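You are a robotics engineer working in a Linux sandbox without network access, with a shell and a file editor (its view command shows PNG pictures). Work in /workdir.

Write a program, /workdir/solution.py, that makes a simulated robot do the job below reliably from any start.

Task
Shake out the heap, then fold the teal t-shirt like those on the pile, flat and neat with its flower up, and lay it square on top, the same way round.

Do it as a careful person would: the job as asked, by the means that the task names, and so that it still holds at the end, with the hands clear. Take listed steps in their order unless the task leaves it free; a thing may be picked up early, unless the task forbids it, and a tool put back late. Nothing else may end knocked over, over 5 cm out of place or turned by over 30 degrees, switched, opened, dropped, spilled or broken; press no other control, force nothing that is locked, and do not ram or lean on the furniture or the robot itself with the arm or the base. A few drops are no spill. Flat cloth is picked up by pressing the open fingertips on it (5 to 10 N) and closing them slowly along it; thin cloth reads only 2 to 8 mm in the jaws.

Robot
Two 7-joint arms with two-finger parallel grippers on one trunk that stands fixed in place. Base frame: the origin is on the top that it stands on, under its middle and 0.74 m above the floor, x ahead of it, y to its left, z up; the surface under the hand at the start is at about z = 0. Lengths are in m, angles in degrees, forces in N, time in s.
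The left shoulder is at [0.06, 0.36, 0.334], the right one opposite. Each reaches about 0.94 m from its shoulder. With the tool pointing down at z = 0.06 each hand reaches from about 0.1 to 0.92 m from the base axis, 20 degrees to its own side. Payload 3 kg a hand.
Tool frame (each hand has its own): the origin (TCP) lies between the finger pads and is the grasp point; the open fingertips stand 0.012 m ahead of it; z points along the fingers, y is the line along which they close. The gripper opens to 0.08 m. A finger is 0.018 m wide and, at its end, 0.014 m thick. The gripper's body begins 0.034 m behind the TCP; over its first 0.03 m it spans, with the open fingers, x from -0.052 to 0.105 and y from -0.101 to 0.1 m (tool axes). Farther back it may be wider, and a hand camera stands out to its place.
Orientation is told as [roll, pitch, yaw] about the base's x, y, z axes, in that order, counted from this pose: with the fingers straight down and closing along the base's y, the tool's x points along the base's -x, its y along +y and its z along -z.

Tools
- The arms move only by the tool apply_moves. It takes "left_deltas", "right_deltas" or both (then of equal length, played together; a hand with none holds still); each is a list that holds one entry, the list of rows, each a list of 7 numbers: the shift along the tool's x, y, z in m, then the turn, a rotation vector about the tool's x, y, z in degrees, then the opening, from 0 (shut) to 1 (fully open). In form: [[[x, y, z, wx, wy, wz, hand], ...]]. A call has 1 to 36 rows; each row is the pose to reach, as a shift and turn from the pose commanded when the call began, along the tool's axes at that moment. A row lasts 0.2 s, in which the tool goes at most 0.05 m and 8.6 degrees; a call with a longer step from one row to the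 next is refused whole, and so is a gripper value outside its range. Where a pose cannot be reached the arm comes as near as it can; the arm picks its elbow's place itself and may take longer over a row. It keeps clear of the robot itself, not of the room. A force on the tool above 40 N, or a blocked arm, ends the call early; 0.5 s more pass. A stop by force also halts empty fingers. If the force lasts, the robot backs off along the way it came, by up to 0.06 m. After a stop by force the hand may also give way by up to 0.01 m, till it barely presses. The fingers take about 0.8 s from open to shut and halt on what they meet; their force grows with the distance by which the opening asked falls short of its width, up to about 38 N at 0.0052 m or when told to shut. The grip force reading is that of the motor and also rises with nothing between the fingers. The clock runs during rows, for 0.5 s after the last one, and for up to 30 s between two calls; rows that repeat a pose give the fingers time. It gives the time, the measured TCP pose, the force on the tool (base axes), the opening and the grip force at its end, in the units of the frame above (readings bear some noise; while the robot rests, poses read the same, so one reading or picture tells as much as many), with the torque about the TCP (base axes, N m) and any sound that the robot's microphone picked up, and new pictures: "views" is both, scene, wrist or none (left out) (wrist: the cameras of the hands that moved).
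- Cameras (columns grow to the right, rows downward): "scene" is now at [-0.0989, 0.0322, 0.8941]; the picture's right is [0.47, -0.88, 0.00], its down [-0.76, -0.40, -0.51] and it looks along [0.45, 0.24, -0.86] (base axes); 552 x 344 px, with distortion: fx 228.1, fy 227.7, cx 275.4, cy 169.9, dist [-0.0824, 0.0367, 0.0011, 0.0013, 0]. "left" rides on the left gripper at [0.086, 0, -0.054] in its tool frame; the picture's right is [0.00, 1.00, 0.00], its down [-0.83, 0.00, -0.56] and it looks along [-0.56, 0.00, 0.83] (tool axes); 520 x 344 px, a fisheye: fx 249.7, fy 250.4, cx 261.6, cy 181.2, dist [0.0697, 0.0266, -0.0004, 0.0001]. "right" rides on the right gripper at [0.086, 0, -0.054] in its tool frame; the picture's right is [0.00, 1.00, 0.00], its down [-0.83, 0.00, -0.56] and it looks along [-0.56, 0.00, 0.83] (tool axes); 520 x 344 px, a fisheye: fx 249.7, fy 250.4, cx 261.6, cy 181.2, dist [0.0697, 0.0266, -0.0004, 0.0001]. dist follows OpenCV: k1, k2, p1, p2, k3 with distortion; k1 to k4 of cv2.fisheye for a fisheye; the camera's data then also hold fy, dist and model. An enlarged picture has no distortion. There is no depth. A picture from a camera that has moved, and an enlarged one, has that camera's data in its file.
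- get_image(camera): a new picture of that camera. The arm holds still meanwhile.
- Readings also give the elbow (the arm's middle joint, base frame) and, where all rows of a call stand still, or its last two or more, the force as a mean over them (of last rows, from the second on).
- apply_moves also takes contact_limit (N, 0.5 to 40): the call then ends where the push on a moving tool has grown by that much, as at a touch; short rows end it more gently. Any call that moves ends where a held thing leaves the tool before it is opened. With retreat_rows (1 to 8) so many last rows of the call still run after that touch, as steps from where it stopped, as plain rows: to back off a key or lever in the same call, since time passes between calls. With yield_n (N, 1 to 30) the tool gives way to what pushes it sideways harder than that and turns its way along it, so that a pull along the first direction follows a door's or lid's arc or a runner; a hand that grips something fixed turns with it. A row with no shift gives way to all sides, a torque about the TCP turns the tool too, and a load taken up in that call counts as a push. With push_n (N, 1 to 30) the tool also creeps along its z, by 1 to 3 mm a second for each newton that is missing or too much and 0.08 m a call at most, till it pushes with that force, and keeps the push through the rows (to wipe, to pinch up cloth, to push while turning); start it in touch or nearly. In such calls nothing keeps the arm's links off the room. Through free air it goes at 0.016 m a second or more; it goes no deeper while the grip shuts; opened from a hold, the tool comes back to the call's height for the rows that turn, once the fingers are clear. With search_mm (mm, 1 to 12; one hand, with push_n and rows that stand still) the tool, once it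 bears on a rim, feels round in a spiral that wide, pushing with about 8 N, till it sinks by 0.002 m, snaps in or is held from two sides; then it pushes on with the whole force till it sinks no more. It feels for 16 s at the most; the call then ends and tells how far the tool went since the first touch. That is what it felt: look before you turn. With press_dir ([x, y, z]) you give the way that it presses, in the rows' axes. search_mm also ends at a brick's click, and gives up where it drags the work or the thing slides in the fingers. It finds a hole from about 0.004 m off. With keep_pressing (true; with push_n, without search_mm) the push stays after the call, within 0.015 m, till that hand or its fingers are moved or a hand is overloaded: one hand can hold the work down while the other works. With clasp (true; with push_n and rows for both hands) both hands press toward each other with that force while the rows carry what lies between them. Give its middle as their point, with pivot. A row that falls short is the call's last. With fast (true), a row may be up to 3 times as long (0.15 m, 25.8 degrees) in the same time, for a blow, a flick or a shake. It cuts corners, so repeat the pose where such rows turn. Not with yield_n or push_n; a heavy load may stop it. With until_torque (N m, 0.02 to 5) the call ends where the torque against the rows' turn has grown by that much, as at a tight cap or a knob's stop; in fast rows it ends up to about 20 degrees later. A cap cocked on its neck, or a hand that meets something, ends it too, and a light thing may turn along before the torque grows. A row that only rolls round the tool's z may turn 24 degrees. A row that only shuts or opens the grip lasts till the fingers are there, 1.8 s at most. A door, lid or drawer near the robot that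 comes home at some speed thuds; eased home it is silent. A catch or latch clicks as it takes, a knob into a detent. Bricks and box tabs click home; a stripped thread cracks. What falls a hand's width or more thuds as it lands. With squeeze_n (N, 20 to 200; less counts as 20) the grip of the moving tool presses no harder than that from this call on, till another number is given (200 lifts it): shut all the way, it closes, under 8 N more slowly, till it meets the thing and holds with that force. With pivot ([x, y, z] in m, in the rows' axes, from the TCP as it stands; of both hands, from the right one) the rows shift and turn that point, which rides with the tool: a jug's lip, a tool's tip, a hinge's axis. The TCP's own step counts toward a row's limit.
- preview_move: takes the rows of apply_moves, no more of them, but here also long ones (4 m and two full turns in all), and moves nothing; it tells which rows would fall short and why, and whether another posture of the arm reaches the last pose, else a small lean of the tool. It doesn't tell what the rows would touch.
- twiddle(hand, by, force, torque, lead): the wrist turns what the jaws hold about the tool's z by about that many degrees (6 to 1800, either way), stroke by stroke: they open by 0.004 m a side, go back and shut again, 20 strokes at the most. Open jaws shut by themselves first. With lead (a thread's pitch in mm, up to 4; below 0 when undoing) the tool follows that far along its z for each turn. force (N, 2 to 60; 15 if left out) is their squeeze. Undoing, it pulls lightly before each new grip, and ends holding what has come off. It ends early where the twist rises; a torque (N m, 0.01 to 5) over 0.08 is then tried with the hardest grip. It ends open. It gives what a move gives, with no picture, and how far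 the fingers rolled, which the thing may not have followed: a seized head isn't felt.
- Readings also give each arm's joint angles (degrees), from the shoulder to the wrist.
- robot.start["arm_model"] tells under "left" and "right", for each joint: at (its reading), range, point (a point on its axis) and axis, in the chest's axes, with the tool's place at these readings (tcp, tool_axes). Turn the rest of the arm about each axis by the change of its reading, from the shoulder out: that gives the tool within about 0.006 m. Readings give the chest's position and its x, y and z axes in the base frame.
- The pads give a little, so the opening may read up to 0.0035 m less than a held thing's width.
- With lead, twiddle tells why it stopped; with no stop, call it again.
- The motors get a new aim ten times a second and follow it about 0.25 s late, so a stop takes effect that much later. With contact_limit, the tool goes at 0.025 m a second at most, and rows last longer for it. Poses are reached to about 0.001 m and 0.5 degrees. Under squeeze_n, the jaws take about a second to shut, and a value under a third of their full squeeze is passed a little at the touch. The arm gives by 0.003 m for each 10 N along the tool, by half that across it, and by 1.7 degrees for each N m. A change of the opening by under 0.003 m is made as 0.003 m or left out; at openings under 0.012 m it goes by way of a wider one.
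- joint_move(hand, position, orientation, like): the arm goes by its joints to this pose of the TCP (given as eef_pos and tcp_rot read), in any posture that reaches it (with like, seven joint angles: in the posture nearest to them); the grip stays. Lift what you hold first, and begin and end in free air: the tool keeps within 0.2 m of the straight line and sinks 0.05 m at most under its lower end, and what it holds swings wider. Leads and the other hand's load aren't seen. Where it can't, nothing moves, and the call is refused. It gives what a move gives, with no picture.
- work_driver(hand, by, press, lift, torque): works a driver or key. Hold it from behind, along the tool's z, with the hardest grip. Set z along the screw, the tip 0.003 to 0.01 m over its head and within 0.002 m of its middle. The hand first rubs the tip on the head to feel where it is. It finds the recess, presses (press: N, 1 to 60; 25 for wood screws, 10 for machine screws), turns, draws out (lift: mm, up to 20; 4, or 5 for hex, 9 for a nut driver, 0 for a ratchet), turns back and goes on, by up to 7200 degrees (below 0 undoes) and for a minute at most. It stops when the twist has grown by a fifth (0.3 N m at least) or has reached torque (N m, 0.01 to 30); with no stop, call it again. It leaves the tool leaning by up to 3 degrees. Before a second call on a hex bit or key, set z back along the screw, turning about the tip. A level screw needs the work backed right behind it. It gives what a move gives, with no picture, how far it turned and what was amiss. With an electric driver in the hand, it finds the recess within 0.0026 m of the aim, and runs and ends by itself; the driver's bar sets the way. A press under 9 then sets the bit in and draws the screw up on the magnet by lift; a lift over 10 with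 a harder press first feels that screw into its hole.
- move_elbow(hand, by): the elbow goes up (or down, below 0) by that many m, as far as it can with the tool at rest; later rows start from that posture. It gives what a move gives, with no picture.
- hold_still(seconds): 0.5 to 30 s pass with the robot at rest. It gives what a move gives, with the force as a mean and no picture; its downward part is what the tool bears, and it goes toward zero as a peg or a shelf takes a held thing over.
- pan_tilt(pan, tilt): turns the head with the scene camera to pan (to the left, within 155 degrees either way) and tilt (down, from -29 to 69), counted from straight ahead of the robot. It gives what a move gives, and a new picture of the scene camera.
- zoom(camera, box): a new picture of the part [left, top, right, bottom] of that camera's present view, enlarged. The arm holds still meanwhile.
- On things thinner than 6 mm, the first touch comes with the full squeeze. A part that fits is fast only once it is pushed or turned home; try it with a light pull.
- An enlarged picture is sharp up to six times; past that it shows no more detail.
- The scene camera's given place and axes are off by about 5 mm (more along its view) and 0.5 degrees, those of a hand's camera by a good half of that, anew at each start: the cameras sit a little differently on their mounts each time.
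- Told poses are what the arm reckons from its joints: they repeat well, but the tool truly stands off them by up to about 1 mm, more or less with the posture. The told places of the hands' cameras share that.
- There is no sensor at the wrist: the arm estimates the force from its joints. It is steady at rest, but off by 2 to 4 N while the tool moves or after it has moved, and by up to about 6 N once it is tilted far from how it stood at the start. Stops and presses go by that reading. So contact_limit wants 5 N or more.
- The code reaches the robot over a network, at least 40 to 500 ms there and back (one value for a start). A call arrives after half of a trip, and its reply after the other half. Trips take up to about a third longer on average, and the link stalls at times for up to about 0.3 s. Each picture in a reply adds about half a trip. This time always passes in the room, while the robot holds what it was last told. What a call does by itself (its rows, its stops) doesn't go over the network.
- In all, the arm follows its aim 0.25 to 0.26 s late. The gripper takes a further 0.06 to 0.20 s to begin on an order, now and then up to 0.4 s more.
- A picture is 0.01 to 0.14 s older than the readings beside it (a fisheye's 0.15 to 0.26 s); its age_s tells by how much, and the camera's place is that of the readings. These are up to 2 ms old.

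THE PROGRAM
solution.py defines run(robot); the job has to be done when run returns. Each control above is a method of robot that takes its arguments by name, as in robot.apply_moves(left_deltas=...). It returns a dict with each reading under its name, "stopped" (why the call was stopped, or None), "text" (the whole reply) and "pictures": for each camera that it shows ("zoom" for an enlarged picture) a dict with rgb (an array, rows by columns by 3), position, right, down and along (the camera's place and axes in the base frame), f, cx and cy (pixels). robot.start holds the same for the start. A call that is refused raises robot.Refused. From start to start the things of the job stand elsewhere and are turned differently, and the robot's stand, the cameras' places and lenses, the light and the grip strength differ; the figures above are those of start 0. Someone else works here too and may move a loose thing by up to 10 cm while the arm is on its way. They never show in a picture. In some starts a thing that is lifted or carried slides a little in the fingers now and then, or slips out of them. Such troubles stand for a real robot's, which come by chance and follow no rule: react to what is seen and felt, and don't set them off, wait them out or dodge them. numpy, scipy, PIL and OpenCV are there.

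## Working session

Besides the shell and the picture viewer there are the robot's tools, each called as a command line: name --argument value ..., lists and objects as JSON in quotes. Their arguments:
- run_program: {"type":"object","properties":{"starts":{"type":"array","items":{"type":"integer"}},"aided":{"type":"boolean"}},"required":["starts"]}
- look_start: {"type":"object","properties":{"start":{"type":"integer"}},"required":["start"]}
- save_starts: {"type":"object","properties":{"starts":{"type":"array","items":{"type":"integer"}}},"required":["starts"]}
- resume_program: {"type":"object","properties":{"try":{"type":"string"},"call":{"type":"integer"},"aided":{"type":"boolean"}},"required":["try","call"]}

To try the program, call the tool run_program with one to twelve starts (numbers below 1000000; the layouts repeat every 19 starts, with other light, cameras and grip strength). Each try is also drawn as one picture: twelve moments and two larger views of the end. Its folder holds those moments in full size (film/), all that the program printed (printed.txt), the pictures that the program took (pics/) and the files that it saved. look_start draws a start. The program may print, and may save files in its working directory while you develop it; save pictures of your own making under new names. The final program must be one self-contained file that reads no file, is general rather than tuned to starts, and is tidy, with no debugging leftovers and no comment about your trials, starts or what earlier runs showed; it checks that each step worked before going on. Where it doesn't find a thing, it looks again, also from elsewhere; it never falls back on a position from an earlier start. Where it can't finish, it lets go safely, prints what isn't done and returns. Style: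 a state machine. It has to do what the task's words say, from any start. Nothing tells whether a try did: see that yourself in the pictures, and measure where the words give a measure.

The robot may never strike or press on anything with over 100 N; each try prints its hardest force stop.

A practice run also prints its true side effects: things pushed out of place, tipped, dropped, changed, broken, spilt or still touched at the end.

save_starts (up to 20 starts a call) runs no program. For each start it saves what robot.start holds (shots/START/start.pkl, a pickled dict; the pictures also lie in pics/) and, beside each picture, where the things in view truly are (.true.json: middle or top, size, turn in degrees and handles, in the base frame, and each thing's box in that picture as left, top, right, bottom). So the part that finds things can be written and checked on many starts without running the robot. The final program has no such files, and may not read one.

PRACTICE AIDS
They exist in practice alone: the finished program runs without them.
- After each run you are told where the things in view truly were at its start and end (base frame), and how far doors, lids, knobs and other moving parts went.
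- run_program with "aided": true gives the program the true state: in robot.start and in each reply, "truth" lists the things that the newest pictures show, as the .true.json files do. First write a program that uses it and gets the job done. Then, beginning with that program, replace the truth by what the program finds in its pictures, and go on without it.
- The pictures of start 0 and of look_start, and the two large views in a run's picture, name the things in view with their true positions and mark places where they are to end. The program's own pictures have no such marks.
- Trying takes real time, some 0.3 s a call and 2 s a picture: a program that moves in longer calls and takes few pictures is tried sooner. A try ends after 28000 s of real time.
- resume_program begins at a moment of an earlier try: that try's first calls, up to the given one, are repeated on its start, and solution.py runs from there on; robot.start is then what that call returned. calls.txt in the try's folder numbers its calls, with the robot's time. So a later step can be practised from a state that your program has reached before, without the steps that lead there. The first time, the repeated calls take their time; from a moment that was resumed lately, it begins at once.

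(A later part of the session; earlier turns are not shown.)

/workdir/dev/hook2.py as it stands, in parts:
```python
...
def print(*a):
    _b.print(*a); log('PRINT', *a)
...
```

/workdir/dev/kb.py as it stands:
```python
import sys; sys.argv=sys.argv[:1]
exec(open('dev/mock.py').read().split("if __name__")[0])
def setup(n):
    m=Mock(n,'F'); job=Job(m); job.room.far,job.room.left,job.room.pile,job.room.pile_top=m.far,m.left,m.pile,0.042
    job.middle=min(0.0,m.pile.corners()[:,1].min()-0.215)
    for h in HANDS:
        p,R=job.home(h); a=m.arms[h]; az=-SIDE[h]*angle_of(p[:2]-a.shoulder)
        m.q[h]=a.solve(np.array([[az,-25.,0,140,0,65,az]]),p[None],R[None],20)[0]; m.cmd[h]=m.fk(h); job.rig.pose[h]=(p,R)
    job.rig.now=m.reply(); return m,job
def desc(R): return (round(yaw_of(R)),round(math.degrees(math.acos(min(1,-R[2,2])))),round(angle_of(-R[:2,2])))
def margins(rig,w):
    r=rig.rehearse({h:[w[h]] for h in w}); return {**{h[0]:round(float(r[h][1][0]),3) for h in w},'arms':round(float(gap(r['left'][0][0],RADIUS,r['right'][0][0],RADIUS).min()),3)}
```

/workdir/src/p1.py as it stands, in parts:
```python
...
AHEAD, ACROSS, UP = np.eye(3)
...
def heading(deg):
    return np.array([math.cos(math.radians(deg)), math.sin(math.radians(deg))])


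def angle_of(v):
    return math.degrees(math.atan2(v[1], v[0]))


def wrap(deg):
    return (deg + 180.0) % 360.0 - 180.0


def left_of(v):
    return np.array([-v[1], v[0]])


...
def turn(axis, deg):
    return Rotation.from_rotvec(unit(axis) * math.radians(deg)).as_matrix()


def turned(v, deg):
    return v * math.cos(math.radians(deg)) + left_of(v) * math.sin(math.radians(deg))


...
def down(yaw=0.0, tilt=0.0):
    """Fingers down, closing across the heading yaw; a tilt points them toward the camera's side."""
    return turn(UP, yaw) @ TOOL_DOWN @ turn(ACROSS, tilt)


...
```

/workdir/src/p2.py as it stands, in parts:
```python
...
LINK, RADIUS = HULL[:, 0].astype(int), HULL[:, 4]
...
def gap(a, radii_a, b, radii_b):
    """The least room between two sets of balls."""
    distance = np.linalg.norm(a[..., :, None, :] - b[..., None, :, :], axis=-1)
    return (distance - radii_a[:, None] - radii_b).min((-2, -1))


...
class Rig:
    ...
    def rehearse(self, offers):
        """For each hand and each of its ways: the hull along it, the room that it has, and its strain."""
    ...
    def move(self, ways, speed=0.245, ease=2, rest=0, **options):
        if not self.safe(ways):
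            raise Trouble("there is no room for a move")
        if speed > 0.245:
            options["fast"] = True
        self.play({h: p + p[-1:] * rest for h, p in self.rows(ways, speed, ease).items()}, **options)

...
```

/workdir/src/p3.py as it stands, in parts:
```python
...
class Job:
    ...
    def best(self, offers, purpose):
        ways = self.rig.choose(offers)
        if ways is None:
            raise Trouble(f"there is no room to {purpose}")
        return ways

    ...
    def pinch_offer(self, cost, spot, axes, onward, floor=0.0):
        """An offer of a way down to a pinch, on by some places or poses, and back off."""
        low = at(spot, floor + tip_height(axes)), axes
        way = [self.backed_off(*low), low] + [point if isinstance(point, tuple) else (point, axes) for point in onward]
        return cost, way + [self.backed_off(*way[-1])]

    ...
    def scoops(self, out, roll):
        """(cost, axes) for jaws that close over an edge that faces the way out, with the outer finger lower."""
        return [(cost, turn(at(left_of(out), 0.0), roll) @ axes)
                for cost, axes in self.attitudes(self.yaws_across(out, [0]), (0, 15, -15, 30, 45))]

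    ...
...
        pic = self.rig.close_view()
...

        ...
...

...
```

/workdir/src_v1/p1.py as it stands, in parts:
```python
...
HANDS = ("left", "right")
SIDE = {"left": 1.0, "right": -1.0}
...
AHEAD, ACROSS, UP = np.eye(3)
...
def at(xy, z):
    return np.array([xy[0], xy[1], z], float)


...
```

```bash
                return found[0].thickest(), 0.0
        return room.pile.middle(), room.pile_top

    # ------------------------------------------------------------ states: shaking out

    def hang_place(self, z):
        return at(self.on_axis(min(0.45, self.room.far - 0.29)), z)

    def grab(self):
        """Takes the heap by its top, or else pinches the shirt wherever it lies."""
        rig = self.rig
        self.park()
        spot, floor = self.find_shirt()
        attitudes = self.attitudes([(0.1 * abs(yaw), yaw) for yaw in ALL_YAWS])
        for hand in sorted(HANDS, key=lambda h: abs(np.linalg.norm(spot - rig.arms[h].shoulder) - 0.52)):
            offers = [(cost, [(at(spot, 0.2), axes), (at(spot, floor + 0.02 + tip_height(axes)),), (at(spot, 0.3),),
                              self.home(hand)]) for cost, axes in attitudes]
            ways = rig.choose({hand: offers})
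            if ways:
                break
        else:
            raise Trouble("the shirt lies out of reach")
        above = ways[hand][0]
        rig.move({hand: [above]}, speed=0.4, rest=1)
        found = patches(rig.picture(hand), floor + 0.04, self.room.bounds(), None if floor else self.room.pile)
        if not any(p.covers(spot[None])[0] for p in found):
            raise Missed("the shirt is no longer under the hand")
        if self.holder is None:
            rig.move({hand: [(at(spot, floor + 0.055),)]})
            rig.set_jaws([hand], 0.0)
        if not rig.holds(hand):
            self.pinch({hand: self.pinch_offer(0, spot, above[1], [], floor)[1]}, 0.05, thickness=0.015)
        self.holder = hand
        return self.hang

    def hang(self):
        """Lifts what one hand holds over the free top and shakes it."""
        rig, hand = self.rig, self.holder
        (place, axes), top = rig.pose[hand], self.hang_place(0.66)
        offers = []
        for yaw, out in itertools.product(range(-90, 91, 30), (0.0, 0.06)):
            up = at(place + out * AHEAD, max(place[2], 0.3))
            via = at((up + top) / 2 + (0.03 + out) * AHEAD, max(place[2], 0.5))
            offers.append((0.1 * abs(wrap(yaw - yaw_of(axes))) + 0.2 * abs(yaw + 45 * SIDE[hand]) + 100 * out,
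                           [(up,), (via, blend(axes, down(yaw), 0.5)), (top, down(yaw))]))
        rig.move(self.best({hand: offers}, "lift the shirt"), speed=0.35, ease=4)
        self.shake([hand])
        rig.head_view(angle_of(top + 0.1 * AHEAD), 50)
        self.passes = self.spreads = 0
        return self.take_lowest

EOF
python3 - <<'EOF'
o=open('/workdir/src_v1/p3.py').read()
a=o.index('    def take_lowest(self):'); b=o.index('    # ------------------------------------------------------------ states: spreading')
open('/workdir/src/p3.py','a').write(o[a:b])
EOF
cat >> src/p3.py <<'EOF'
    # ------------------------------------------------------------ states: spreading

    def spread_by_corners(self):
        """Draws the two held corners apart and lays the shirt out, so that its free sleeve trails."""
        rig, span = self.rig, self.reach + 0.05
        first = min(0.58, self.room.far - 0.15)
        halfway = self.pair(self.on_axis(first - 0.08), (span - 0.08) * ACROSS[:2], 0.45)
        rig.move(self.best({h: [(0.3 * abs(azimuth - 100), [(halfway[h], level(-azimuth * SIDE[h], -50))])
                                for azimuth in (100, 115, 130, 85, 70)] for h in HANDS}, "open the shirt"), speed=0.35)
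        hang, lay = self.laying(span * ACROSS[:2], 0.28, self.on_axis(first), self.on_axis(max(0.25, first - 0.29)))
        rig.move(hang, speed=0.3, ease=3)
        self.lay(lay)
        return self.examine

    def examine(self):
        """Looks for the hem at the trailing end of what was laid out, or else for the free sleeve."""
        self.patch = self.look_at_shirt(self.on_axis(self.grips["left"][0] + 0.14))
        self.shirt = as_body(self.patch, -AHEAD[:2], 0.16)
        self.spreads += 1
        if self.spreads > 4:
            raise Trouble("the hem does not come to lie open")
        return self.spread_by_hem if self.shirt else self.spread_by_sleeves

    def spread_by_sleeves(self):
        """Pinches the trailing tip and the held corner that is farther from it, and lays the shirt out by them."""
        patch = self.seen(self.on_axis(self.grips["left"][0] + 0.14))
        tip = patch.edge[np.argmax(patch.edge[:, 0])]
        keeper = max(HANDS, key=lambda h: np.linalg.norm(self.grips[h] - tip))
        held = patch.edge[np.argmax(patch.edge[:, 1] * SIDE[keeper] - 0.5 * np.abs(patch.edge[:, 0] - self.grips[keeper][0]))]
        spots = {h: p + 0.025 * patch.inward(p) for h, p in ((keeper, held), (OTHER[keeper], tip))}
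        span = min(SLEEVE_SPAN, np.linalg.norm(spots["left"] - spots["right"]) + 0.05)
        first = min(0.62, self.room.far - 0.1)
        lift = [{h: at(spots[h], 0.1) for h in HANDS}, self.pair(self.on_axis(0.43), (span - 0.04) * ACROSS[:2], 0.33)]
        attitudes = self.attitudes([(0.15 * abs(yaw), yaw) for yaw in range(-90, 91, 30)])
        self.pinch(self.best({h: [self.pinch_offer(cost, spots[h], axes, [p[h] for p in lift]) for cost, axes in attitudes]
                              for h in HANDS}, "pinch the sleeves"), 0.04)
        hang, lay = self.laying(span * ACROSS[:2], 0.35, self.on_axis(first), self.on_axis(max(0.22, first - 0.36)), lift)
        self.rig.move(hang, speed=0.3, ease=3, rest=2)
        self.lay(lay)
        return self.examine

    def spread_by_hem(self):
        """Hangs the shirt by its hem and shakes it."""
        patch = self.seen(self.shirt.point(0.2))
        shirt = self.shirt = as_body(patch, self.shirt.along, 0.16)
        self.spreads += 1
        if shirt is None or self.spreads > 8:
            raise Trouble("the shirt does not come to lie flat")
        spots = [shirt.point(patch.end(shirt, edge + inward) + 0.018, edge + inward)
                 for edge, inward in zip(patch.sides(shirt, 0.03), (0.028, -0.028))]
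        spots = dict(zip(HANDS, sorted(spots, key=lambda p: -p[1] - 0.5 * p[0])))
        apart = spots["left"] - spots["right"]
        spin = wrap(90.0 - angle_of(apart))
        lift = [(self.pair(shirt.point(0.07), apart, 0.12), 0.0), (self.pair(shirt.point(0.16), turned(apart, spin / 3), 0.33), 1 / 3),
                (self.pair(self.hang_place(0.0)[:2], turned(apart, spin * 2 / 3), 0.48), 2 / 3),
                (self.pair(self.hang_place(0.0)[:2], turned(apart, spin), 0.54), 1.0)]
        attitudes = self.attitudes([(cost, yaw) for cost, yaw in self.yaws_across(apart) if abs(wrap(yaw + spin)) < 90])
        ways = self.best({h: [self.pinch_offer(cost, spots[h], axes, [
            (places[h], blend(axes, down(yaw_of(axes) + spin), share)) for places, share in lift])
            for cost, axes in attitudes] for h in HANDS}, "pinch the hem")
        self.pinch(ways, 0.04)
        self.rig.move({h: way[2:-1] for h, way in ways.items()}, ease=3)
        self.shake(HANDS)
        top_faces_robot = turned(shirt.along, spin)[0] < 0
        return self.turn_round if top_faces_robot == (patch.flower_area > 0.0003) else self.lay_face_down

    def turn_round(self):
        """Lays the shirt whose flower faces the robot across the top, where the hands can change corners."""
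        rig = self.rig
        apart = (rig.place("left") - rig.place("right"))[:2]
        last = self.on_axis(min(0.43, self.room.far - 0.315)) + 0.15 * ACROSS[:2]
        first = last - 0.41 * ACROSS[:2]
        lift = [self.pair(self.hang_place(0.0)[:2], turned(apart, spin), 0.5) for spin in (30, 60)]
        hang, lay = self.laying(turned(apart, 90), BODY_LENGTH - 0.015, first, last, lift, 90.0)
        rig.move(hang, ease=4, rest=2)
        self.lay(lay)
        self.shirt = Frame(last, -ACROSS[:2])
        self.patch = self.look_at_shirt(self.shirt.point(0.2), yaws=(0, 20, -20))
        return self.spread_by_hem

    def lay_face_down(self):
        """Lays the hanging shirt down away from the robot, collar first."""
        rig = self.rig
        last = self.on_axis(np.clip(self.room.far - 0.085, 0.58, 0.68))
        hang, lay = self.laying((rig.place("left") - rig.place("right"))[:2], BODY_LENGTH - 0.015, last - 0.42 * AHEAD[:2], last)
        rig.move(hang, ease=4, rest=2)
        self.lay(lay)
        self.shirt = Frame(last, -AHEAD[:2])
        return self.check_flat

    def check_flat(self):
        """Checks that the shirt lies face down at its full length, with the collar in the middle."""
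        patch = self.patch = self.look_at_shirt(self.shirt.point(0.2))
        shirt = as_body(patch, self.shirt.along, 0.2)
        if shirt is None:
            return self.spread_by_hem
        us, vs = shirt.local(patch.edge)
        neck = vs[us > shirt.length - 0.025]
        neck = (neck.min() + neck.max()) / 2
        shoulders = np.ptp(patch.sides(shirt, shirt.length - 0.08))
        if patch.flower_area > 0.0003 or shirt.length < BODY_LENGTH - 0.025 or abs(neck) > 0.03 or shoulders < 0.28:
            return self.spread_by_hem
        shirt.along = unit(shirt.point(shirt.length, neck) - shirt.origin)
        self.shirt, self.sides_left = shirt, [1.0, -1.0]
        return self.fold_side

    # ------------------------------------------------------------ states: folding

    def crease(self, u):
        """How far from the middle the side folds run: they close in toward the hem, which goes underneath."""
        return self.room.pile.width / 2 + np.interp(u, [0.0, self.shirt.length], [0.0, 0.008])

    def fold_side(self):
        """Folds one side in, by its hem corner and its sleeve."""
        shirt, side = self.shirt, self.sides_left[0]
        patch = self.seen(shirt.middle())
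        inward = -side * left_of(shirt.along)
        folds = []
        for u in (shirt.length - 0.105, 0.03):
            edge = side * patch.sides(shirt, u)[side > 0]
            spot = shirt.point(u, side * (edge - 0.018))
            folds.append((spot, flap_arc(spot + 0.012 * inward, shirt.point(u, side * (2 * self.crease(u) - edge + 0.03)))))
        outer = "left" if inward[1] < 0 else "right"
        attitudes = self.attitudes(self.yaws_across(inward))
        for order in ((OTHER[outer], outer), (outer, OTHER[outer])):
            ways = self.rig.choose({h: [self.pinch_offer(cost, spot, axes, arc) for cost, axes in attitudes]
                                    for h, (spot, arc) in zip(order, folds)})
            if ways:
                break
        else:
            raise Trouble("there is no room to fold the side")
        self.pinch(ways, 0.035, inward)
        self.rig.move({h: way[2:-1] for h, way in ways.items()}, speed=0.15)
        self.let_go(HANDS, sweep=0.02 * inward)
        self.patch = self.look_at_shirt(shirt.middle())
        steps = np.linspace(0.03, shirt.length - 0.05, 12)
        errors = [side * self.patch.sides(shirt, u)[side > 0] - self.crease(u) for u in steps]
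        if np.abs(errors).max() > 0.025:
            raise Trouble("a side fold is not straight")
        self.sides_left.pop(0)
        return self.fold_side if self.sides_left else self.fold_half

    def hem_from_head(self):
        """Where the hem lies along the shirt as the head's camera shows it."""
        pic = self.rig.close_view()
        grid = np.mgrid[-0.05:0.2:0.002, -0.07:0.0701:0.005]
        points = np.insert(self.shirt.point(grid[0][..., None], grid[1][..., None]), 2, 0.008, axis=-1)
        cloth = sample(teal(pic["rgb"]), project(pic, points)).sum(1) >= 3
        return grid[0][np.argmax(cloth), 0] if cloth.any() else math.nan

    def fold_half(self):
        """Lifts the shirt by its shoulders, which draws the hem away from the wall, and lays them over the hem."""
        rig, shirt = self.rig, self.shirt
        patch = self.seen(shirt.middle())
        onward, top = -shirt.along, shirt.local(patch.edge)[0].max()
        across = np.mean(patch.sides(shirt, top - 0.06))
        back = Frame(shirt.point(top, across), onward)
        spots = {h: back.point(patch.end(back, 0.07 * SIDE[h]) + 0.02, 0.07 * SIDE[h]) for h in HANDS}
        hem = patch.end(shirt, across)

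        def over(hand, drawn):
            end = top - hem - drawn - 0.01
            crease = end - 0.195
            return [at(spots[hand] + s * onward, z) for s, z in (
                (0.005, 0.1), (0.02, 0.19), (max(crease, 0.03), 0.19), (crease + 0.07, 0.155), (crease + 0.135, 0.1),
                (crease + 0.18, 0.055), (end, 0.04))]

        offers = {h: [self.pinch_offer(cost + 0.2 * abs(skew - 30), spots[h], axes, over(h, 0.08), 0.003)
                      for skew in (0, 20, 35, 50, 65) for cost, axes in self.scoops(turned(shirt.along, -skew * SIDE[h]), 5)]
                  for h in HANDS}
        ways = self.best(offers, "fold the collar over")
        rig.head_view(angle_of(shirt.origin + 0.1 * AHEAD[:2]), 55)
        before = self.hem_from_head()
        self.pinch(ways, 0.045, onward, 0.01)
        rig.move({h: way[2:4] for h, way in ways.items()}, speed=0.15, rest=1)
        drawn = self.hem_from_head() - before
        rig.move({h: [(p,) for p in over(h, drawn if 0.03 < drawn < 0.15 else 0.09)[2:]] for h in HANDS}, speed=0.15)
        self.let_go(HANDS, sweep=0.025 * onward)
        self.packet = Frame(shirt.point(0.3), onward, 0.22)
        return self.check_packet

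    def check_packet(self):
        """Checks that the packet has its flower up and is as square and as large as those on the pile."""
        pile = self.room.pile
        patch = self.look_at_shirt(self.packet.middle(), 0.38, ALL_YAWS, PACKET_HEIGHT / 2)
        packet, flowers = as_folded(patch), Patch(patch.pic, patch.outline, PACKET_HEIGHT).flowers()
        if not (packet and flowers) or max(abs(packet.length - pile.length), abs(packet.width - pile.width)) > 0.025:
            raise Trouble("the packet is not as neat as those on the pile")
        if not self.measure_pile(pile.middle()):
            raise Trouble("the pile is not to be seen")
        self.packet, self.flower, self.tows = packet, flowers[0], 0
        return self.tow

    # ------------------------------------------------------------ states: stacking

    def goal(self):
        """Where the packet is to lie."""
        pile, packet = self.room.pile, self.packet
        return packet.moved(packet.middle(), pile.middle(), wrap(angle_of(pile.along) - angle_of(packet.along)))

    def tow(self):
        """Draws the packet onto the pile by its fold."""
        rig, pile, top, packet = self.rig, self.room.pile, self.room.pile_top, self.packet
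        side = np.sign(packet.local(pile.middle())[1])
        posts = np.array([rig.arms[h].shoulder for h in HANDS] + [MAST[0, :2]])
        offers = {h: [] for h in HANDS}
        for inset, skews in ((0.02, (45, 25, 65)), (0.04, (20, 0)), (0.065, (0,))):
            v = side * (packet.width / 2 - inset)
            spot = packet.point(0.018, v)
            price, track = towing_track(packet, self.goal(), 0.018, v, posts)
            floor = top if pile.outside(spot) == 0 else 0.0
            heights = [np.interp(pile.outside(p), [0.03, 0.12], [top + 0.04, 0.03]) for p, _ in track]
            for skew, hand, share in itertools.product(skews, HANDS, (0.0, 0.5, 1.0)):
                for cost, axes in self.scoops(turned(-packet.along, -side * skew), 8):
                    onward = [at(spot, floor + 0.028)]
                    for (place, spin), z in zip(track, heights):
                        lean = share * self.lean(hand, place)
                        onward.append((at(place, z), leaning(0.0, lean) @ TOOL_DOWN @ turn(UP, spin) @ axes))
                    offers[hand].append(self.pinch_offer(price + cost + 300 * inset + 0.3 * abs(skew - skews[0]) + 10 * share,
                                                         spot, axes, onward, floor + 0.004))
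        for hand in sorted(HANDS, key=lambda h: -SIDE[h] * side):
            ways = rig.choose({hand: offers[hand]})
            if ways:
                break
        else:
            raise Trouble("there is no room to bring the packet to the pile")
        self.pinch(ways, 0.05, unit(packet.middle() - ways[hand][1][0][:2]), 0.016)
        rig.move({hand: ways[hand][2:-1]}, speed=0.12)
        self.let_go([hand], 0.035)
        return self.check_stack

    def check_stack(self):
        """Checks that the packet lies square on the pile."""
        pile, top = self.room.pile, self.room.pile_top + PACKET_HEIGHT
        found = patches(self.overhead(at(pile.middle(), top), 0.36, ALL_YAWS), top, self.room.bounds())
        print(found[0].flowers(), found[0].box(pile.along), self.goal(), self.packet, self.flower)
        return None

    # ------------------------------------------------------------ states: trouble

    def recover(self):
        """Goes on from one hand's hold of the shirt, or from wherever it lies."""
        rig = self.rig
        self.patch = None
        holding = [h for h in HANDS if rig.holds(h)]
        free = [h for h in HANDS if h not in holding[:1]]
        rig.set_jaws(free, JAW)
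        self.park(free)
        if self.room.pile is None:
            return self.survey
        if holding:
            self.holder = holding[0]
            return self.hang
        return self.grab

    def give_up(self):
        try:
            self.rig.set_jaws(HANDS, JAW)
            self.park()
        except Trouble as trouble:
            print(f"The hands could not be drawn back: {trouble}")
        print("Not done: the shirt does not lie folded on the pile.")


def run(robot):
    Job(robot).run()
EOF
python3 - <<'EOF'
p=open('/workdir/src/p1.py').read()
p=p.replace("        self.pic, self.z = pic, z\n","        self.pic, self.outline, self.z = pic, outline, z\n")
p=p.replace("from functools import partial\n","")
open('/workdir/src/p1.py','w').write(p)

m=open('/workdir/dev/mock.py').read()
m=m.replace("        if s.cloth is not None: poly(s.cloth,0.006,(40,130,140))\n","""        if s.cloth is not None: poly(s.cloth,0.006,(40,130,140))
        if s.flower is not None: flower(s.flower,0.01)
""")
m=m.replace("        if cam in HANDS or s.left<0.6:","""        def flower(c,z):
            for k in range(5): poly([c+0.025*heading(72*k)+0.011*heading(a) for a in range(0,360,30)],z,(230,230,220))
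        if cam in HANDS or s.left<0.6:""")
m=m.replace("poly([s.pile.point(0.075)+0.035*heading(a) for a in range(0,360,30)],0.042,(230,230,220))","flower(s.pile.point(0.075),0.042)")
m=m.replace("s.worst={}; s.state=''","s.flower=None; s.worst={}; s.state=''")
a=m.index("    job.flower_shows="); b=m.index("        if verbose: print('   release'")
m=m[:a]+'''    orig=job.let_go
    job.hem_from_head=lambda it=iter((0,0.09)*9): next(it)
    def let_go(hands,*a,**k):
        L,R=[job.rig.place(h)[:2] for h in HANDS]; st=m.state; c=(L+R)/2; m.flower=None
        if st=='spread_by_corners':
            j=1 if n%2 else -1; m.cloth=[c+[x,j*y] for x,y in ((-.01,.26),(.05,.2),(.18,.05),(.25,-.07),(.27,-.14),(.15,-.15),(.03,-.2),(-.01,-.26))]
        elif st=='spread_by_sleeves':
            m.cloth=[c+p for p in ((-.01,.235),(.05,.2),(.06,.157),(.33,.157),(.33,-.157),(.06,-.157),(.05,-.2),(-.01,-.235))]
            if case=='F': m.flower=c+[0.06,0]
        elif st in ('lay_face_down','turn_round'):
            d=np.array([-1.,0] if st=='lay_face_down' else [0,-1.]); m.f=Frame(c-0.02*d,d); m.P=np.array(shirt_poly(n%2)); m.cloth=[m.f.point(*p) for p in m.P]
            if st=='turn_round': m.flower=m.f.point(0.29)
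        elif st=='fold_side':
            sd=job.sides_left[0]; m.P[:,1]=sd*np.minimum(sd*m.P[:,1],job.crease(m.P[:,0])); m.cloth=[m.f.point(*p) for p in m.P]
        elif st=='fold_half':
            m.cloth=[c+p for p in ((-.19,.09),(.02,.092),(.03,.05),(.03,-.05),(.02,-.092),(-.19,-.09))]; m.flower=c+[-0.12,0]
        elif st=='tow': m.cloth=None
'''+m[b:]
m=m.replace("orig(hands,*a)","orig(hands,*a,**k)")
open('/workdir/dev/mock.py','w').write(m)
EOF
time OMP_NUM_THREADS=1 python3 dev/mock.py Fv 3 2>&1 | cut -c1-260
```

```text
survey cpu 1.1 sim 19 {'miss': -0.001, 'arms': 0.254, 'wall': 0.178, 'gnd': 0.286, 'own': 0.123}
grab cpu 0.6 sim 9 {'miss': -0.001, 'arms': 0.093, 'wall': 0.275, 'gnd': 0.09, 'own': 0.146}
hang cpu 0.1 sim 6 {'miss': -0.001, 'arms': 0.075, 'wall': 0.227, 'gnd': 0.106, 'own': 0.178}
take_lowest cpu 0.2 sim 7 {'miss': -0.001, 'arms': 0.154, 'wall': 0.063, 'gnd': 0.284, 'own': 0.211}
pass_over cpu 0.1 sim 7 {'miss': -0.001, 'arms': 0.127, 'wall': 0.179, 'gnd': 0.313, 'own': 0.219}
take_lowest cpu 0.2 sim 5 {'miss': -0.001, 'arms': 0.154, 'wall': 0.063, 'gnd': 0.215, 'own': 0.209}
   release spread_by_corners [('left', [0.29, 0.24, 0.025], 79, 26), ('right', [0.29, -0.24, 0.025], -79, 26)]
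spread_by_corners cpu 0.7 sim 14 {'miss': -0.002, 'arms': 0.242, 'wall': 0.062, 'gnd': 0.02, 'own': 0.11}
examine cpu 0.2 sim 5 {'miss': -0.001, 'arms': 0.086, 'wall': 0.208, 'gnd': 0.37, 'own': 0.204}
   release spread_by_sleeves [('left', [0.26, 0.205, 0.025], -5, 34), ('right', [0.26, -0.205, 0.025], 3, 32)]
spread_by_sleeves cpu 1.1 sim 18 {'miss': -0.001, 'arms': 0.108, 'wall': 0.092, 'gnd': 0.022, 'own': 0.127}
examine cpu 0.2 sim 5 {'miss': -0.001, 'arms': 0.071, 'wall': 0.208, 'gnd': 0.37, 'own': 0.2}
spread_by_hem cpu 0.2 sim 12 {'miss': -0.001, 'arms': 0.048, 'wall': 0.066, 'gnd': 0.047, 'own': 0.204}
   release turn_round [('left', [0.295, 0.15, 0.025], 66, 20), ('right', [0.555, 0.15, 0.025], 40, 21)]
turn_round cpu 1.1 sim 19 {'miss': -0.001, 'arms': 0.035, 'wall': 0.031, 'gnd': 0.029, 'own': 0.073}
spread_by_hem cpu 0.4 sim 13 {'miss': -0.001, 'arms': 0.047, 'wall': 0.027, 'gnd': 0.017, 'own': 0.167}
   release lay_face_down [('left', [0.655, 0.13, 0.025], 0, 25), ('right', [0.655, -0.13, 0.025], 3, 28)]
lay_face_down cpu 0.6 sim 15 {'miss': -0.002, 'arms': 0.041, 'wall': 0.044, 'gnd': 0.018, 'own': 0.147}
check_flat cpu 0.2 sim 5 {'miss': -0.001, 'arms': 0.087, 'wall': 0.184, 'gnd': 0.369, 'own': 0.206}
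   release fold_side [('left', [0.343, -0.044, 0.025], 0, 20), ('right', [0.648, -0.057, 0.025], 0, 20)]
fold_side cpu 0.7 sim 20 {'miss': -0.001, 'arms': 0.064, 'wall': 0.04, 'gnd': 0.017, 'own': 0.14}
   release fold_side [('left', [0.648, 0.048, 0.025], 0, 20), ('right', [0.343, 0.038, 0.025], 180, 40)]
fold_side cpu 0.7 sim 21 {'miss': -0.002, 'arms': 0.038, 'wall': 0.04, 'gnd': 0.017, 'own': 0.073}
   why left ok 7 / 50 best 0.02 cost 26.5 {'wall': (0.02, 25), 'own': (0.065, 7), 'mast': (0.044, 9), 'gnd': (0.08, 11)} of 28 [0.267 0.072 0.018]
   why right ok 7 / 50 best 0.024 cost 26.5 {'wall': (0.024, 25), 'own': (0.058, 7), 'mast': (0.045, 9), 'gnd': (0.081, 11)} of 28 [ 0.264 -0.068  0.018]
   why arms [0.46, 0.4, 0.34, 0.28, 0.24, 0.17, 0.1, 0.05, -0.01, -0.05, -0.04, -0.05, -0.05, -0.05, -0.05, -0.05, -0.05, -0.05, -0.05, -0.05, -0.05, -0.05, -0.05, -0.05, -0.05, -0.05, -0.04, -0.05]
3 F TROUBLE in fold_half there is no room to fold the collar over ['fold_half:1318', 'best:806']
real	0m9.583s
user	0m9.283s
sys	0m0.204s
```

```bash
cd /workdir; cat dev/k3.py; time OMP_NUM_THREADS=1 python3 dev/k3.py 2>&1 | cut -c1-250 | head -40
```

```text
exec(open('dev/kb.py').read())
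import time
for n in range(19):
    m,job=setup(n); rig=job.rig; pile=m.pile; top=0.042
    packet=Frame(np.array([m.far-0.35,job.middle]),AHEAD[:2],0.225,0.185)
    spin=angle_of(pile.along)
    for short in (0,0.04,0.08,0.12,0.16,0.2):
        offers={}; t=time.time()
        for h in HANDS:
            offers[h]=[]; v=SIDE[h]*0.072
            spot=packet.point(0.018,v)
            last=pile.point(0.013+short,v)
            curve=job.laying_curve(at(last+0.2*pile.along,top),at(last,top),0.21)
            for skew,flip,tilt,extra in itertools.product((0,25,50),(90,-90),(0,15,30,45),LEANS[:1]+LEANS[9:]):
                out=heading(180-SIDE[h]*skew)
                ax=turn(at(left_of(out),0),5)@down(wrap(angle_of(out)+flip),tilt); p=at(spot,tip_height(ax)+0.004)
                if -ax[1,2]*SIDE[h]<-0.05: continue
                end=turn(at(left_of(extra),0),np.linalg.norm(extra))@turn(UP,spin)@ax
                way=[job.backed_off(p,ax),(p,ax),(p+[0.05,0,0.27],),(curve[0],end),(curve[2],),(curve[4],),(curve[5]+0.01*UP,end)]
                way.append(job.backed_off(*way[-1]))
                offers[h].append((0.2*abs(skew-30)+0.3*abs(tilt)+0.3*np.linalg.norm(extra),way))
        w=rig.choose(offers)
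        if w:
            print(n,'short',short,{h:(desc(w[h][1][1]),desc(w[h][-1][1])) for h in w},margins(rig,w),'%.1fs'%(time.time()-t)); break
    else: print(n,'none'); why(rig,offers)
Traceback (most recent call last):
  File "/workdir/dev/k3.py", line 13, in <module>
    curve=job.laying_curve(at(last+0.2*pile.along,top),at(last,top),0.21)
          ^^^^^^^^^^^^^^^^
AttributeError: 'Job' object has no attribute 'laying_curve'
real	0m0.412s
user	0m0.394s
sys	0m0.021s
```

```bash
cd /workdir; cat > dev/k5.py <<'EOF'
exec(open('dev/kb.py').read())
for n in (3,4,6):
    m,job=setup(n); rig=job.rig
    hem=np.clip(m.far-0.085,0.58,0.68)+0.02; x0=hem-0.44+0.025
    for drawn in (0.08,0.11):
        offers={}; tags={}
        for h in HANDS:
            spot=np.array([x0,job.middle+SIDE[h]*0.07]); end=0.44-drawn-0.025; crease=end-0.195
            pts=[at(spot+s*AHEAD[:2],z) for s,z in ((0.005,0.1),(0.02,0.19),(crease,0.19),(crease+0.07,0.155),(crease+0.135,0.1),(crease+.18,.055),(end+0.025,0.04))]
            offers[h]=[]; tags[h]=[]
            for skew,flip,tilt in itertools.product((0,20,35,50,65),(90,-90),(0,15,-15,30,45)):
                out=heading(180-SIDE[h]*skew); ax=turn(at(left_of(out),0),5)@down(wrap(angle_of(out)+flip),tilt)
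                offers[h].append(job.pinch_offer(0,spot,ax,pts,0.003)); tags[h].append((skew,flip,tilt))
        res=rig.rehearse({h:[w for _,w in o] for h,o in offers.items()})
        ok={h:np.where(res[h][1]>=-0.01)[0] for h in HANDS}
        g=sorted([(round(float(gap(res['left'][0][i],RADIUS,res['right'][0][j],RADIUS).min()),3),tags['left'][i],tags['right'][j],round(float(res['left'][1][i]),3),round(float(res['right'][1][j]),3)) for i in ok['left'] for j in ok['right']],reverse=True)
        print(n,drawn,'end x %.3f'%(x0+end),[tags['left'][i] for i in ok['left']]); 
        for x in g[:4]: print('    ',x)
EOF
OMP_NUM_THREADS=1 python3 dev/k5.py
```

```text
3 0.08 end x 0.600 [(20, 90, 45), (35, 90, 30), (35, 90, 45), (50, 90, 30), (50, 90, 45), (50, -90, -15), (65, 90, 30), (65, 90, 45), (65, -90, 0), (65, -90, -15)]
     (-0.019, (65, 90, 45), (65, 90, 0), 0.005, -0.008)
     (-0.019, (65, -90, 0), (65, -90, 45), -0.008, 0.005)
     (-0.032, (65, 90, 30), (65, 90, 0), -0.005, -0.008)
     (-0.032, (65, -90, 0), (65, -90, 30), -0.008, -0.005)
3 0.11 end x 0.570 [(20, 90, 15), (20, 90, 30), (20, 90, 45), (20, -90, -15), (35, 90, 0), (35, 90, 15), (35, 90, 30), (35, 90, 45), (35, -90, -15), (50, 90, 0), (50, 90, 15), (50, 90, 30), (50, 90, 45), (50, -90, 0), (50, -90, -15), (65, 90, 15), (65, 90, 30), (65, 90, 45), (65, -90, 0), (65, -90, 15), (65, -90, -15)]
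     (-0.001, (35, 90, 0), (35, -90, 0), -0.004, -0.004)
     (-0.005, (65, 90, 45), (65, 90, 15), 0.005, -0.01)
     (-0.005, (65, -90, 15), (65, -90, 45), -0.01, 0.005)
     (-0.009, (65, 90, 45), (35, -90, 0), 0.005, -0.004)
4 0.08 end x 0.520 [(35, 90, 45)]
     (-0.096, (35, 90, 45), (35, -90, 45), -0.008, -0.008)
4 0.11 end x 0.490 [(20, 90, 30), (20, 90, 45), (35, 90, 15), (35, 90, 30), (35, 90, 45), (50, 90, 15), (50, 90, 30), (65, -90, 0)]
     (-0.044, (50, 90, 15), (35, -90, 15), -0.003, -0.009)
     (-0.044, (35, 90, 15), (50, -90, 15), -0.009, -0.003)
     (-0.049, (50, 90, 30), (50, -90, 15), 0.003, -0.003)
     (-0.049, (50, 90, 15), (50, -90, 30), -0.003, 0.004)
6 0.08 end x 0.600 [(20, 90, 45), (35, 90, 30), (35, 90, 45), (50, 90, 30), (50, 90, 45), (50, -90, -15), (65, 90, 30), (65, 90, 45), (65, -90, 0), (65, -90, -15)]
     (-0.048, (65, -90, 0), (20, -90, 45), -0.008, -0.008)
     (-0.074, (35, 90, 45), (20, -90, 45), 0.016, -0.008)
     (-0.075, (65, 90, 30), (20, -90, 45), -0.005, -0.008)
     (-0.084, (65, -90, -15), (20, -90, 45), 0.016, -0.008)
6 0.11 end x 0.570 [(20, 90, 15), (20, 90, 30), (20, 90, 45), (20, -90, -15), (35, 90, 0), (35, 90, 15), (35, 90, 30), (35, 90, 45), (35, -90, 0), (35, -90, -15), (50, 90, 0), (50, 90, 15), (50, 90, 30), (50, 90, 45), (50, -90, 0), (50, -90, -15), (65, 90, 15), (65, 90, 30), (65, 90, 45), (65, -90, 0), (65, -90, 15), (65, -90, -15)]
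     (-0.049, (65, -90, 0), (20, -90, 45), 0.022, 0.01)
     (-0.05, (35, 90, 0), (20, -90, 45), -0.004, 0.01)
     (-0.051, (50, 90, 0), (20, -90, 45), -0.003, 0.01)
     (-0.053, (50, -90, 0), (20, -90, 45), 0.007, 0.01)
```

```bash
cd /workdir; cat dev/k2.py; cat runs/017_start3/printed.txt | tail -3
```

```text
exec(open('dev/kb.py').read())
for n in range(19):
    m=Mock(n,'F'); c=m.pile.point(m.pile.length/2); print(n,m.far,m.left,np.round(c,3),round(angle_of(m.pile.along)),'fold corners',np.round(m.pile.corners()[:2],2).tolist())
for n in (3,8,6,12):
    m,job=setup(n); rig=job.rig
    for x0,drag,half in ((m.far-0.47,0.0,0.07),(m.far-0.47,0.08,0.07),(m.far-0.47,0.15,0.07),(m.far-0.50,0.1,0.06)):
        offers={}
        for h in HANDS:
            offers[h]=[]
            spot=np.array([x0,job.middle+SIDE[h]*half])
            for skew,flip,tilt,roll,endlean in itertools.product((0,20,45,65),(90,-90),(-12,0,15,30,45),(5,),(0,35)):
                out=heading(180-SIDE[h]*skew)
                ax=turn(at(left_of(out),0),roll)@down(wrap(angle_of(out)+flip),tilt); p=at(spot,tip_height(ax)+0.004)
                last=turn(ACROSS,-endlean)@ax
                way=[job.backed_off(p,ax),(p,ax),(p+[(0.21-drag)*.5,0,0.12],),(p+[(0.21-drag),0,0.19],job.blend(ax,last,.5)),(p+[(0.33-drag),0,0.12],last),(p+[(0.37-drag),0,0.035],),(p+[(0.39-drag),0,0.035],last)]
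                way.append(job.backed_off(*way[-1]))
                offers[h].append((0.2*abs(skew-30)+0.3*abs(tilt)+0.2*endlean,way))
        w=rig.choose(offers)
        print(n,'middle %.2f x0 %.3f'%(job.middle,x0),drag,half,w and ({h:(desc(w[h][1][1]),desc(w[h][-1][1])) for h in w},margins(rig,w)))
        if not w: why(rig,offers)
  File "solution.py", line 720, in best
    raise Trouble(f"there is no room to {purpose}")
<run_path>.Trouble: there is no room to x
```

```bash
cd /workdir; sed -i 's/job.blend/blend/' dev/k2.py; OMP_NUM_THREADS=1 python3 dev/k2.py | cut -c1-230 | grep -v why
```

```text
0 0.745 0.845 [0.163 0.562] -17 fold corners [[0.09, 0.68], [0.04, 0.51]]
1 0.745 0.845 [0.249 0.513] -12 fold corners [[0.16, 0.62], [0.13, 0.45]]
2 0.745 0.845 [0.226 0.519] 6 fold corners [[0.11, 0.6], [0.13, 0.42]]
3 0.745 0.845 [0.182 0.556] -10 fold corners [[0.09, 0.66], [0.06, 0.49]]
4 0.645 0.845 [0.12  0.566] -10 fold corners [[0.03, 0.67], [0.0, 0.5]]
5 0.745 0.845 [0.259 0.552] 15 fold corners [[0.13, 0.61], [0.18, 0.44]]
6 0.745 0.545 [0.193 0.166] -7 fold corners [[0.1, 0.27], [0.08, 0.09]]
7 0.745 0.545 [0.2   0.149] 18 fold corners [[0.07, 0.2], [0.13, 0.03]]
8 0.645 0.845 [0.181 0.567] 4 fold corners [[0.07, 0.65], [0.08, 0.47]]
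9 0.745 0.545 [0.224 0.196] -17 fold corners [[0.15, 0.31], [0.1, 0.14]]
10 0.745 0.545 [0.217 0.143] -21 fold corners [[0.15, 0.26], [0.09, 0.1]]
11 0.745 0.845 [0.248 0.52 ] -7 fold corners [[0.15, 0.62], [0.13, 0.44]]
12 0.745 0.545 [0.246 0.17 ] 6 fold corners [[0.13, 0.25], [0.15, 0.07]]
13 0.745 0.845 [0.183 0.562] -5 fold corners [[0.09, 0.66], [0.07, 0.48]]
14 0.745 0.545 [0.235 0.152] -2 fold corners [[0.13, 0.24], [0.13, 0.07]]
15 0.645 0.845 [0.107 0.573] -31 fold corners [[0.06, 0.7], [-0.03, 0.55]]
16 0.745 0.545 [0.22  0.123] -6 fold corners [[0.12, 0.22], [0.11, 0.05]]
17 0.645 0.845 [0.161 0.569] -8 fold corners [[0.07, 0.67], [0.04, 0.5]]
18 0.745 0.845 [0.25  0.513] -17 fold corners [[0.17, 0.63], [0.12, 0.46]]
3 middle 0.00 x0 0.275 0.0 0.07 None
3 middle 0.00 x0 0.275 0.08 0.07 ({'left': ((45, 30, 54), (37, 28, 121)), 'right': ((-70, 45, -75), (-65, 47, -110))}, {'l': 0.036, 'r': 0.023, 'arms': 0.054})
3 middle 0.00 x0 0.275 0.15 0.07 ({'left': ((45, 30, 54), (45, 30, 54)), 'right': ((-70, 45, -75), (-70, 45, -75))}, {'l': 0.035, 'r': 0.034, 'arms': 0.054})
3 middle 0.00 x0 0.245 0.1 0.06 ({'left': ((45, 45, 50), (37, 33, 93)), 'right': ((-70, 45, -75), (-70, 45, -75))}, {'l': 0.036, 'r': 0.014, 'arms': 0.048})
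8 middle 0.00 x0 0.175 0.0 0.07 None
8 middle 0.00 x0 0.175 0.08 0.07 ({'left': ((45, 45, 50), (37, 33, 93)), 'right': ((-45, 45, -50), (-37, 33, -93))}, {'l': 0.022, 'r': 0.022, 'arms': 0.044})
8 middle 0.00 x0 0.175 0.15 0.07 ({'left': ((45, 45, 50), (45, 45, 50)), 'right': ((90, 16, 108), (90, 16, 108))}, {'l': 0.01, 'r': 0.021, 'arms': 0.031})
8 middle 0.00 x0 0.145 0.1 0.06 None
6 middle -0.15 x0 0.275 0.0 0.07 None
6 middle -0.15 x0 0.275 0.08 0.07 ({'left': ((-90, 5, 180), (-90, 40, 180)), 'right': ((-45, 45, -50), (-37, 33, -93))}, {'l': 0.038, 'r': 0.023, 'arms': 0.063})
6 middle -0.15 x0 0.275 0.15 0.07 ({'left': ((-90, 5, 180), (-90, 5, 180)), 'right': ((-45, 45, -50), (-45, 45, -50))}, {'l': 0.038, 'r': 0.01, 'arms': 0.063})
6 middle -0.15 x0 0.245 0.1 0.06 ({'left': ((-90, 13, 112), (-90, 13, 112)), 'right': ((-45, 45, -50), (-37, 33, -93))}, {'l': 0.03, 'r': 0.033, 'arms': 0.055})
12 middle -0.14 x0 0.275 0.0 0.07 None
12 middle -0.14 x0 0.275 0.08 0.07 ({'left': ((-90, 5, 180), (-90, 40, 180)), 'right': ((-45, 45, -50), (-37, 33, -93))}, {'l': 0.038, 'r': 0.023, 'arms': 0.063})
12 middle -0.14 x0 0.275 0.15 0.07 ({'left': ((-90, 5, 180), (-90, 5, 180)), 'right': ((-45, 45, -50), (-45, 45, -50))}, {'l': 0.038, 'r': 0.01, 'arms': 0.063})
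12 middle -0.14 x0 0.245 0.1 0.06 ({'left': ((-90, 13, 112), (-90, 13, 112)), 'right': ((-45, 45, -50), (-37, 33, -93))}, {'l': 0.033, 'r': 0.035, 'arms': 0.055})
```

```bash
cd /workdir; python3 - <<'EOF'
p=open('src/p3.py').read()
a=p.index("        def over(hand, drawn):"); b=p.index("        ways = self.best(offers, \"fold the collar over\")")
p=p[:a]+'''        def over(hand, drawn):
            end = top - hem - drawn - 0.01
            crease = end - 0.195
            return [at(spots[hand] + s * onward, z) for s, z in (
                (0.005, 0.1), (0.02, 0.2), (max(crease, 0.03), 0.19), (crease + 0.07, 0.155), (crease + 0.135, 0.1),
                (crease + 0.18, 0.055), (end, 0.04))]

        offers = {h: [] for h in HANDS}
        for hand, skew, pitch in itertools.product(HANDS, (0, 20, 45, 65), (35, 18)):
            for cost, axes in self.scoops(turned(shirt.along, -skew * SIDE[hand]), 5):
                poses = [(p, turn(ACROSS, -pitch * min(1, k / 4)) @ axes) for k, p in enumerate(over(hand, 0.09))]
                offers[hand].append(self.pinch_offer(cost + 0.2 * abs(skew - 30) - 0.1 * pitch, spots[hand], axes, poses, 0.003))
'''+p[b:]
p=p.replace('''        drawn = self.hem_from_head() - before
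        rig.move({h: [(p,) for p in over(h, drawn if 0.03 < drawn < 0.15 else 0.09)[2:]] for h in HANDS}, speed=0.15)
''','''        drawn = self.hem_from_head() - before
        drawn = drawn if 0.03 < drawn < 0.16 else 0.1
        rig.move({h: [(p, axes) for p, (_, axes) in zip(over(h, drawn)[2:], way[4:])] for h, way in ways.items()}, speed=0.15)
''')
open('src/p3.py','w').write(p)
EOF
(OMP_NUM_THREADS=1 python3 dev/mock.py F 0 1 2 3 4 5 6 7 8 9 > /tmp/a.txt 2>&1 &  OMP_NUM_THREADS=1 python3 dev/mock.py F 10 11 12 13 14 15 16 17 18 > /tmp/b.txt 2>&1; wait); cat /tmp/a.txt /tmp/b.txt | cut -c1-260
```

```text
[(array([0.13487809, 0.5707308 ]), np.float64(0.17483103929287397))] Frame(origin=array([0.06739882, 0.59287576]), along=array([ 0.95505828, -0.29641809]), length=np.float64(0.20388488503653307), width=np.float64(0.17182635463472162)) Frame(origin=array([0.059
0 F ok t=257 calls=136 middle=0.00 top=0.040 {'arms': (0.039, 'fold_side'), 'wall': (0.019, 'fold_half'), 'gnd': (0.011, 'fold_half'), 'own': (0.055, 'tow'), 'miss': (-0.002, 'tow')}
[(array([0.22032467, 0.51923592]), np.float64(0.23520519613531882))] Frame(origin=array([0.1512177 , 0.53476617]), along=array([ 0.97834376, -0.20698671]), length=np.float64(0.2045561098659045), width=np.float64(0.17203539137582563)) Frame(origin=array([0.1434
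1 F ok t=250 calls=135 middle=0.00 top=0.040 {'arms': (0.038, 'turn_round'), 'wall': (0.018, 'fold_half'), 'gnd': (0.011, 'fold_half'), 'own': (0.081, 'fold_half'), 'miss': (-0.002, 'fold_side')}
[(array([0.19689862, 0.51596385]), np.float64(0.04993688409376042))] Frame(origin=array([0.12707358, 0.50913666]), along=array([0.99457312, 0.10403991]), length=np.float64(0.20382403422677828), width=np.float64(0.17165321519867544)) Frame(origin=array([0.11921
2 F ok t=248 calls=133 middle=0.00 top=0.040 {'arms': (0.038, 'fold_side'), 'wall': (0.023, 'survey'), 'gnd': (0.011, 'fold_half'), 'own': (0.08, 'fold_half'), 'miss': (-0.002, 'spread_by_corners')}
[(array([0.15322566, 0.56122897]), np.float64(0.16126311184447906))] Frame(origin=array([0.08376334, 0.57415736]), along=array([ 0.98501935, -0.17244383]), length=np.float64(0.20393028913126568), width=np.float64(0.17188759526431807)) Frame(origin=array([0.075
3 F ok t=254 calls=136 middle=0.00 top=0.040 {'arms': (0.035, 'turn_round'), 'wall': (0.026, 'fold_half'), 'gnd': (0.011, 'fold_half'), 'own': (0.07, 'fold_half'), 'miss': (-0.002, 'fold_half')}
4 F TROUBLE in spread_by_hem there is no room for a move ['spread_by_hem:1209', 'move:691']
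[(array([0.23087553, 0.54449638]), np.float64(0.08913929486675669))] Frame(origin=array([0.16294511, 0.52494077]), along=array([0.96561376, 0.2599809 ]), length=np.float64(0.20363532495852849), width=np.float64(0.17171891515072968)) Frame(origin=array([0.15484
5 F ok t=248 calls=132 middle=0.00 top=0.041 {'arms': (0.039, 'turn_round'), 'wall': (0.02, 'fold_half'), 'gnd': (0.011, 'fold_half'), 'own': (0.07, 'fold_half'), 'miss': (-0.002, 'fold_side')}
6 F TROUBLE in hang there is no room to lift the shirt ['hang:1076', 'best:806']
7 F TROUBLE in hang there is no room to lift the shirt ['hang:1076', 'best:806']
8 F TROUBLE in fold_side there is no room to fold the side ['fold_side:1278']
9 F TROUBLE in hang there is no room to lift the shirt ['hang:1076', 'best:806']
10 F TROUBLE in hang there is no room to lift the shirt ['hang:1076', 'best:806']
[(array([0.21888283, 0.52364954]), np.float64(-0.004107490744460411))] Frame(origin=array([0.14893691, 0.53295728]), along=array([ 0.99269098, -0.120684  ]), length=np.float64(0.20430199641373098), width=np.float64(0.17210362938443086)) Frame(origin=array([0.1
11 F ok t=253 calls=136 middle=0.00 top=0.040 {'arms': (0.038, 'fold_side'), 'wall': (0.026, 'fold_half'), 'gnd': (0.011, 'fold_half'), 'own': (0.07, 'fold_half'), 'miss': (-0.002, 'examine')}
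12 F TROUBLE in hang there is no room to lift the shirt ['hang:1076', 'best:806']
[(array([0.1539498 , 0.56472119]), np.float64(-0.10163087171711516))] Frame(origin=array([0.0837623 , 0.57147435]), along=array([ 0.99628049, -0.08616957]), length=np.float64(0.2039966636823416), width=np.float64(0.17112573652724444)) Frame(origin=array([0.075
13 F ok t=253 calls=135 middle=0.00 top=0.041 {'arms': (0.041, 'lay_face_down'), 'wall': (0.019, 'fold_half'), 'gnd': (0.011, 'fold_half'), 'own': (0.043, 'turn_round'), 'miss': (-0.002, 'fold_side')}
14 F TROUBLE in hang there is no room to lift the shirt ['hang:1076', 'best:806']
15 F TROUBLE in spread_by_hem there is no room for a move ['spread_by_hem:1209', 'move:691']
16 F TROUBLE in hang there is no room to lift the shirt ['hang:1076', 'best:806']
17 F TROUBLE in fold_side there is no room to fold the side ['fold_side:1278']
[(array([0.22204947, 0.521795  ]), np.float64(-0.08941049346605932))] Frame(origin=array([0.15485183, 0.54319128]), along=array([ 0.95657973, -0.29147077]), length=np.float64(0.20396910097481774), width=np.float64(0.17223679560132227)) Frame(origin=array([0.14
18 F ok t=255 calls=136 middle=0.00 top=0.040 {'arms': (0.031, 'fold_side'), 'wall': (0.018, 'fold_half'), 'gnd': (0.011, 'fold_half'), 'own': (0.045, 'turn_round'), 'miss': (-0.002, 'fold_side')}
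```

```bash
cd /workdir; for n in 4 6 8; do OMP_NUM_THREADS=1 python3 dev/mock.py Fv $n 2>&1 | cut -c1-280 | tail -9; done
```

```text
spread_by_corners cpu 0.7 sim 12 {'miss': -0.001, 'arms': 0.21, 'wall': 0.055, 'gnd': 0.009, 'own': 0.091}
examine cpu 0.2 sim 5 {'miss': -0.001, 'arms': 0.057, 'wall': 0.143, 'gnd': 0.386, 'own': 0.192}
   release spread_by_sleeves [('left', [0.22, 0.205, 0.025], -6, 38), ('right', [0.22, -0.205, 0.025], 59, 37)]
spread_by_sleeves cpu 1.0 sim 20 {'miss': -0.002, 'arms': 0.051, 'wall': 0.04, 'gnd': 0.023, 'own': 0.093}
examine cpu 0.2 sim 5 {'miss': -0.001, 'arms': 0.057, 'wall': 0.143, 'gnd': 0.386, 'own': 0.192}
spread_by_hem cpu 0.3 sim 12 {'miss': -0.001, 'arms': 0.047, 'wall': 0.038, 'gnd': 0.033, 'own': 0.164}
   release turn_round [('left', [0.195, 0.15, 0.025], 64, 13), ('right', [0.455, 0.15, 0.025], 40, 21)]
turn_round cpu 1.5 sim 20 {'miss': -0.001, 'arms': 0.042, 'wall': 0.031, 'gnd': 0.029, 'own': 0.043}
4 F TROUBLE in spread_by_hem there is no room for a move ['spread_by_hem:1209', 'move:691']
survey cpu 1.4 sim 22 {'miss': -0.001, 'arms': 0.096, 'wall': 0.014, 'gnd': 0.285, 'own': 0.172}
grab cpu 0.8 sim 12 {'miss': -0.001, 'arms': 0.059, 'wall': 0.053, 'gnd': 0.09, 'own': 0.168}
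   why left ok 0 / 14 best -0.721 cost 35.99999999998799 {'wall': (0.044, 7), 'own': (0.271, 0), 'mast': (0.112, 0), 'gnd': (0.269, 0)} of 16 [ 0.452 -0.17   0.5  ]
6 F TROUBLE in hang there is no room to lift the shirt ['hang:1076', 'best:806']
spread_by_hem cpu 0.4 sim 13 {'miss': -0.001, 'arms': 0.039, 'wall': 0.026, 'gnd': 0.033, 'own': 0.128}
   release lay_face_down [('left', [0.58, 0.13, 0.025], -7, 38), ('right', [0.58, -0.13, 0.025], 8, 32)]
lay_face_down cpu 0.7 sim 11 {'miss': -0.001, 'arms': 0.04, 'wall': 0.027, 'gnd': 0.006, 'own': 0.136}
check_flat cpu 0.3 sim 5 {'miss': -0.0, 'arms': 0.075, 'wall': 0.151, 'gnd': 0.376, 'own': 0.198}
   why left ok 55 / 70 best 0.05 cost 44.0 {'wall': (0.087, 12), 'own': (0.178, 0), 'mast': (0.156, 22), 'gnd': (0.102, 14)} of 25 [ 0.264 -0.217  0.015]
   why right ok 0 / 70 best -0.001 cost 10.0 {'wall': (-0.001, 16), 'own': (0.157, 9), 'mast': (0.33, 8), 'gnd': (0.051, 14)} of 25 [ 0.569 -0.135  0.014]
   why right ok 18 / 70 best 0.05 cost 22.0 {'wall': (0.155, 0), 'own': (0.081, 13), 'mast': (0.121, 21), 'gnd': (0.135, 13)} of 24 [ 0.264 -0.217  0.014]
   why left ok 0 / 70 best -0.001 cost 10.0 {'wall': (-0.001, 15), 'own': (0.178, 0), 'mast': (0.291, 6), 'gnd': (0.051, 13)} of 24 [ 0.569 -0.135  0.014]
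8 F TROUBLE in fold_side there is no room to fold the side ['fold_side:1278']
```

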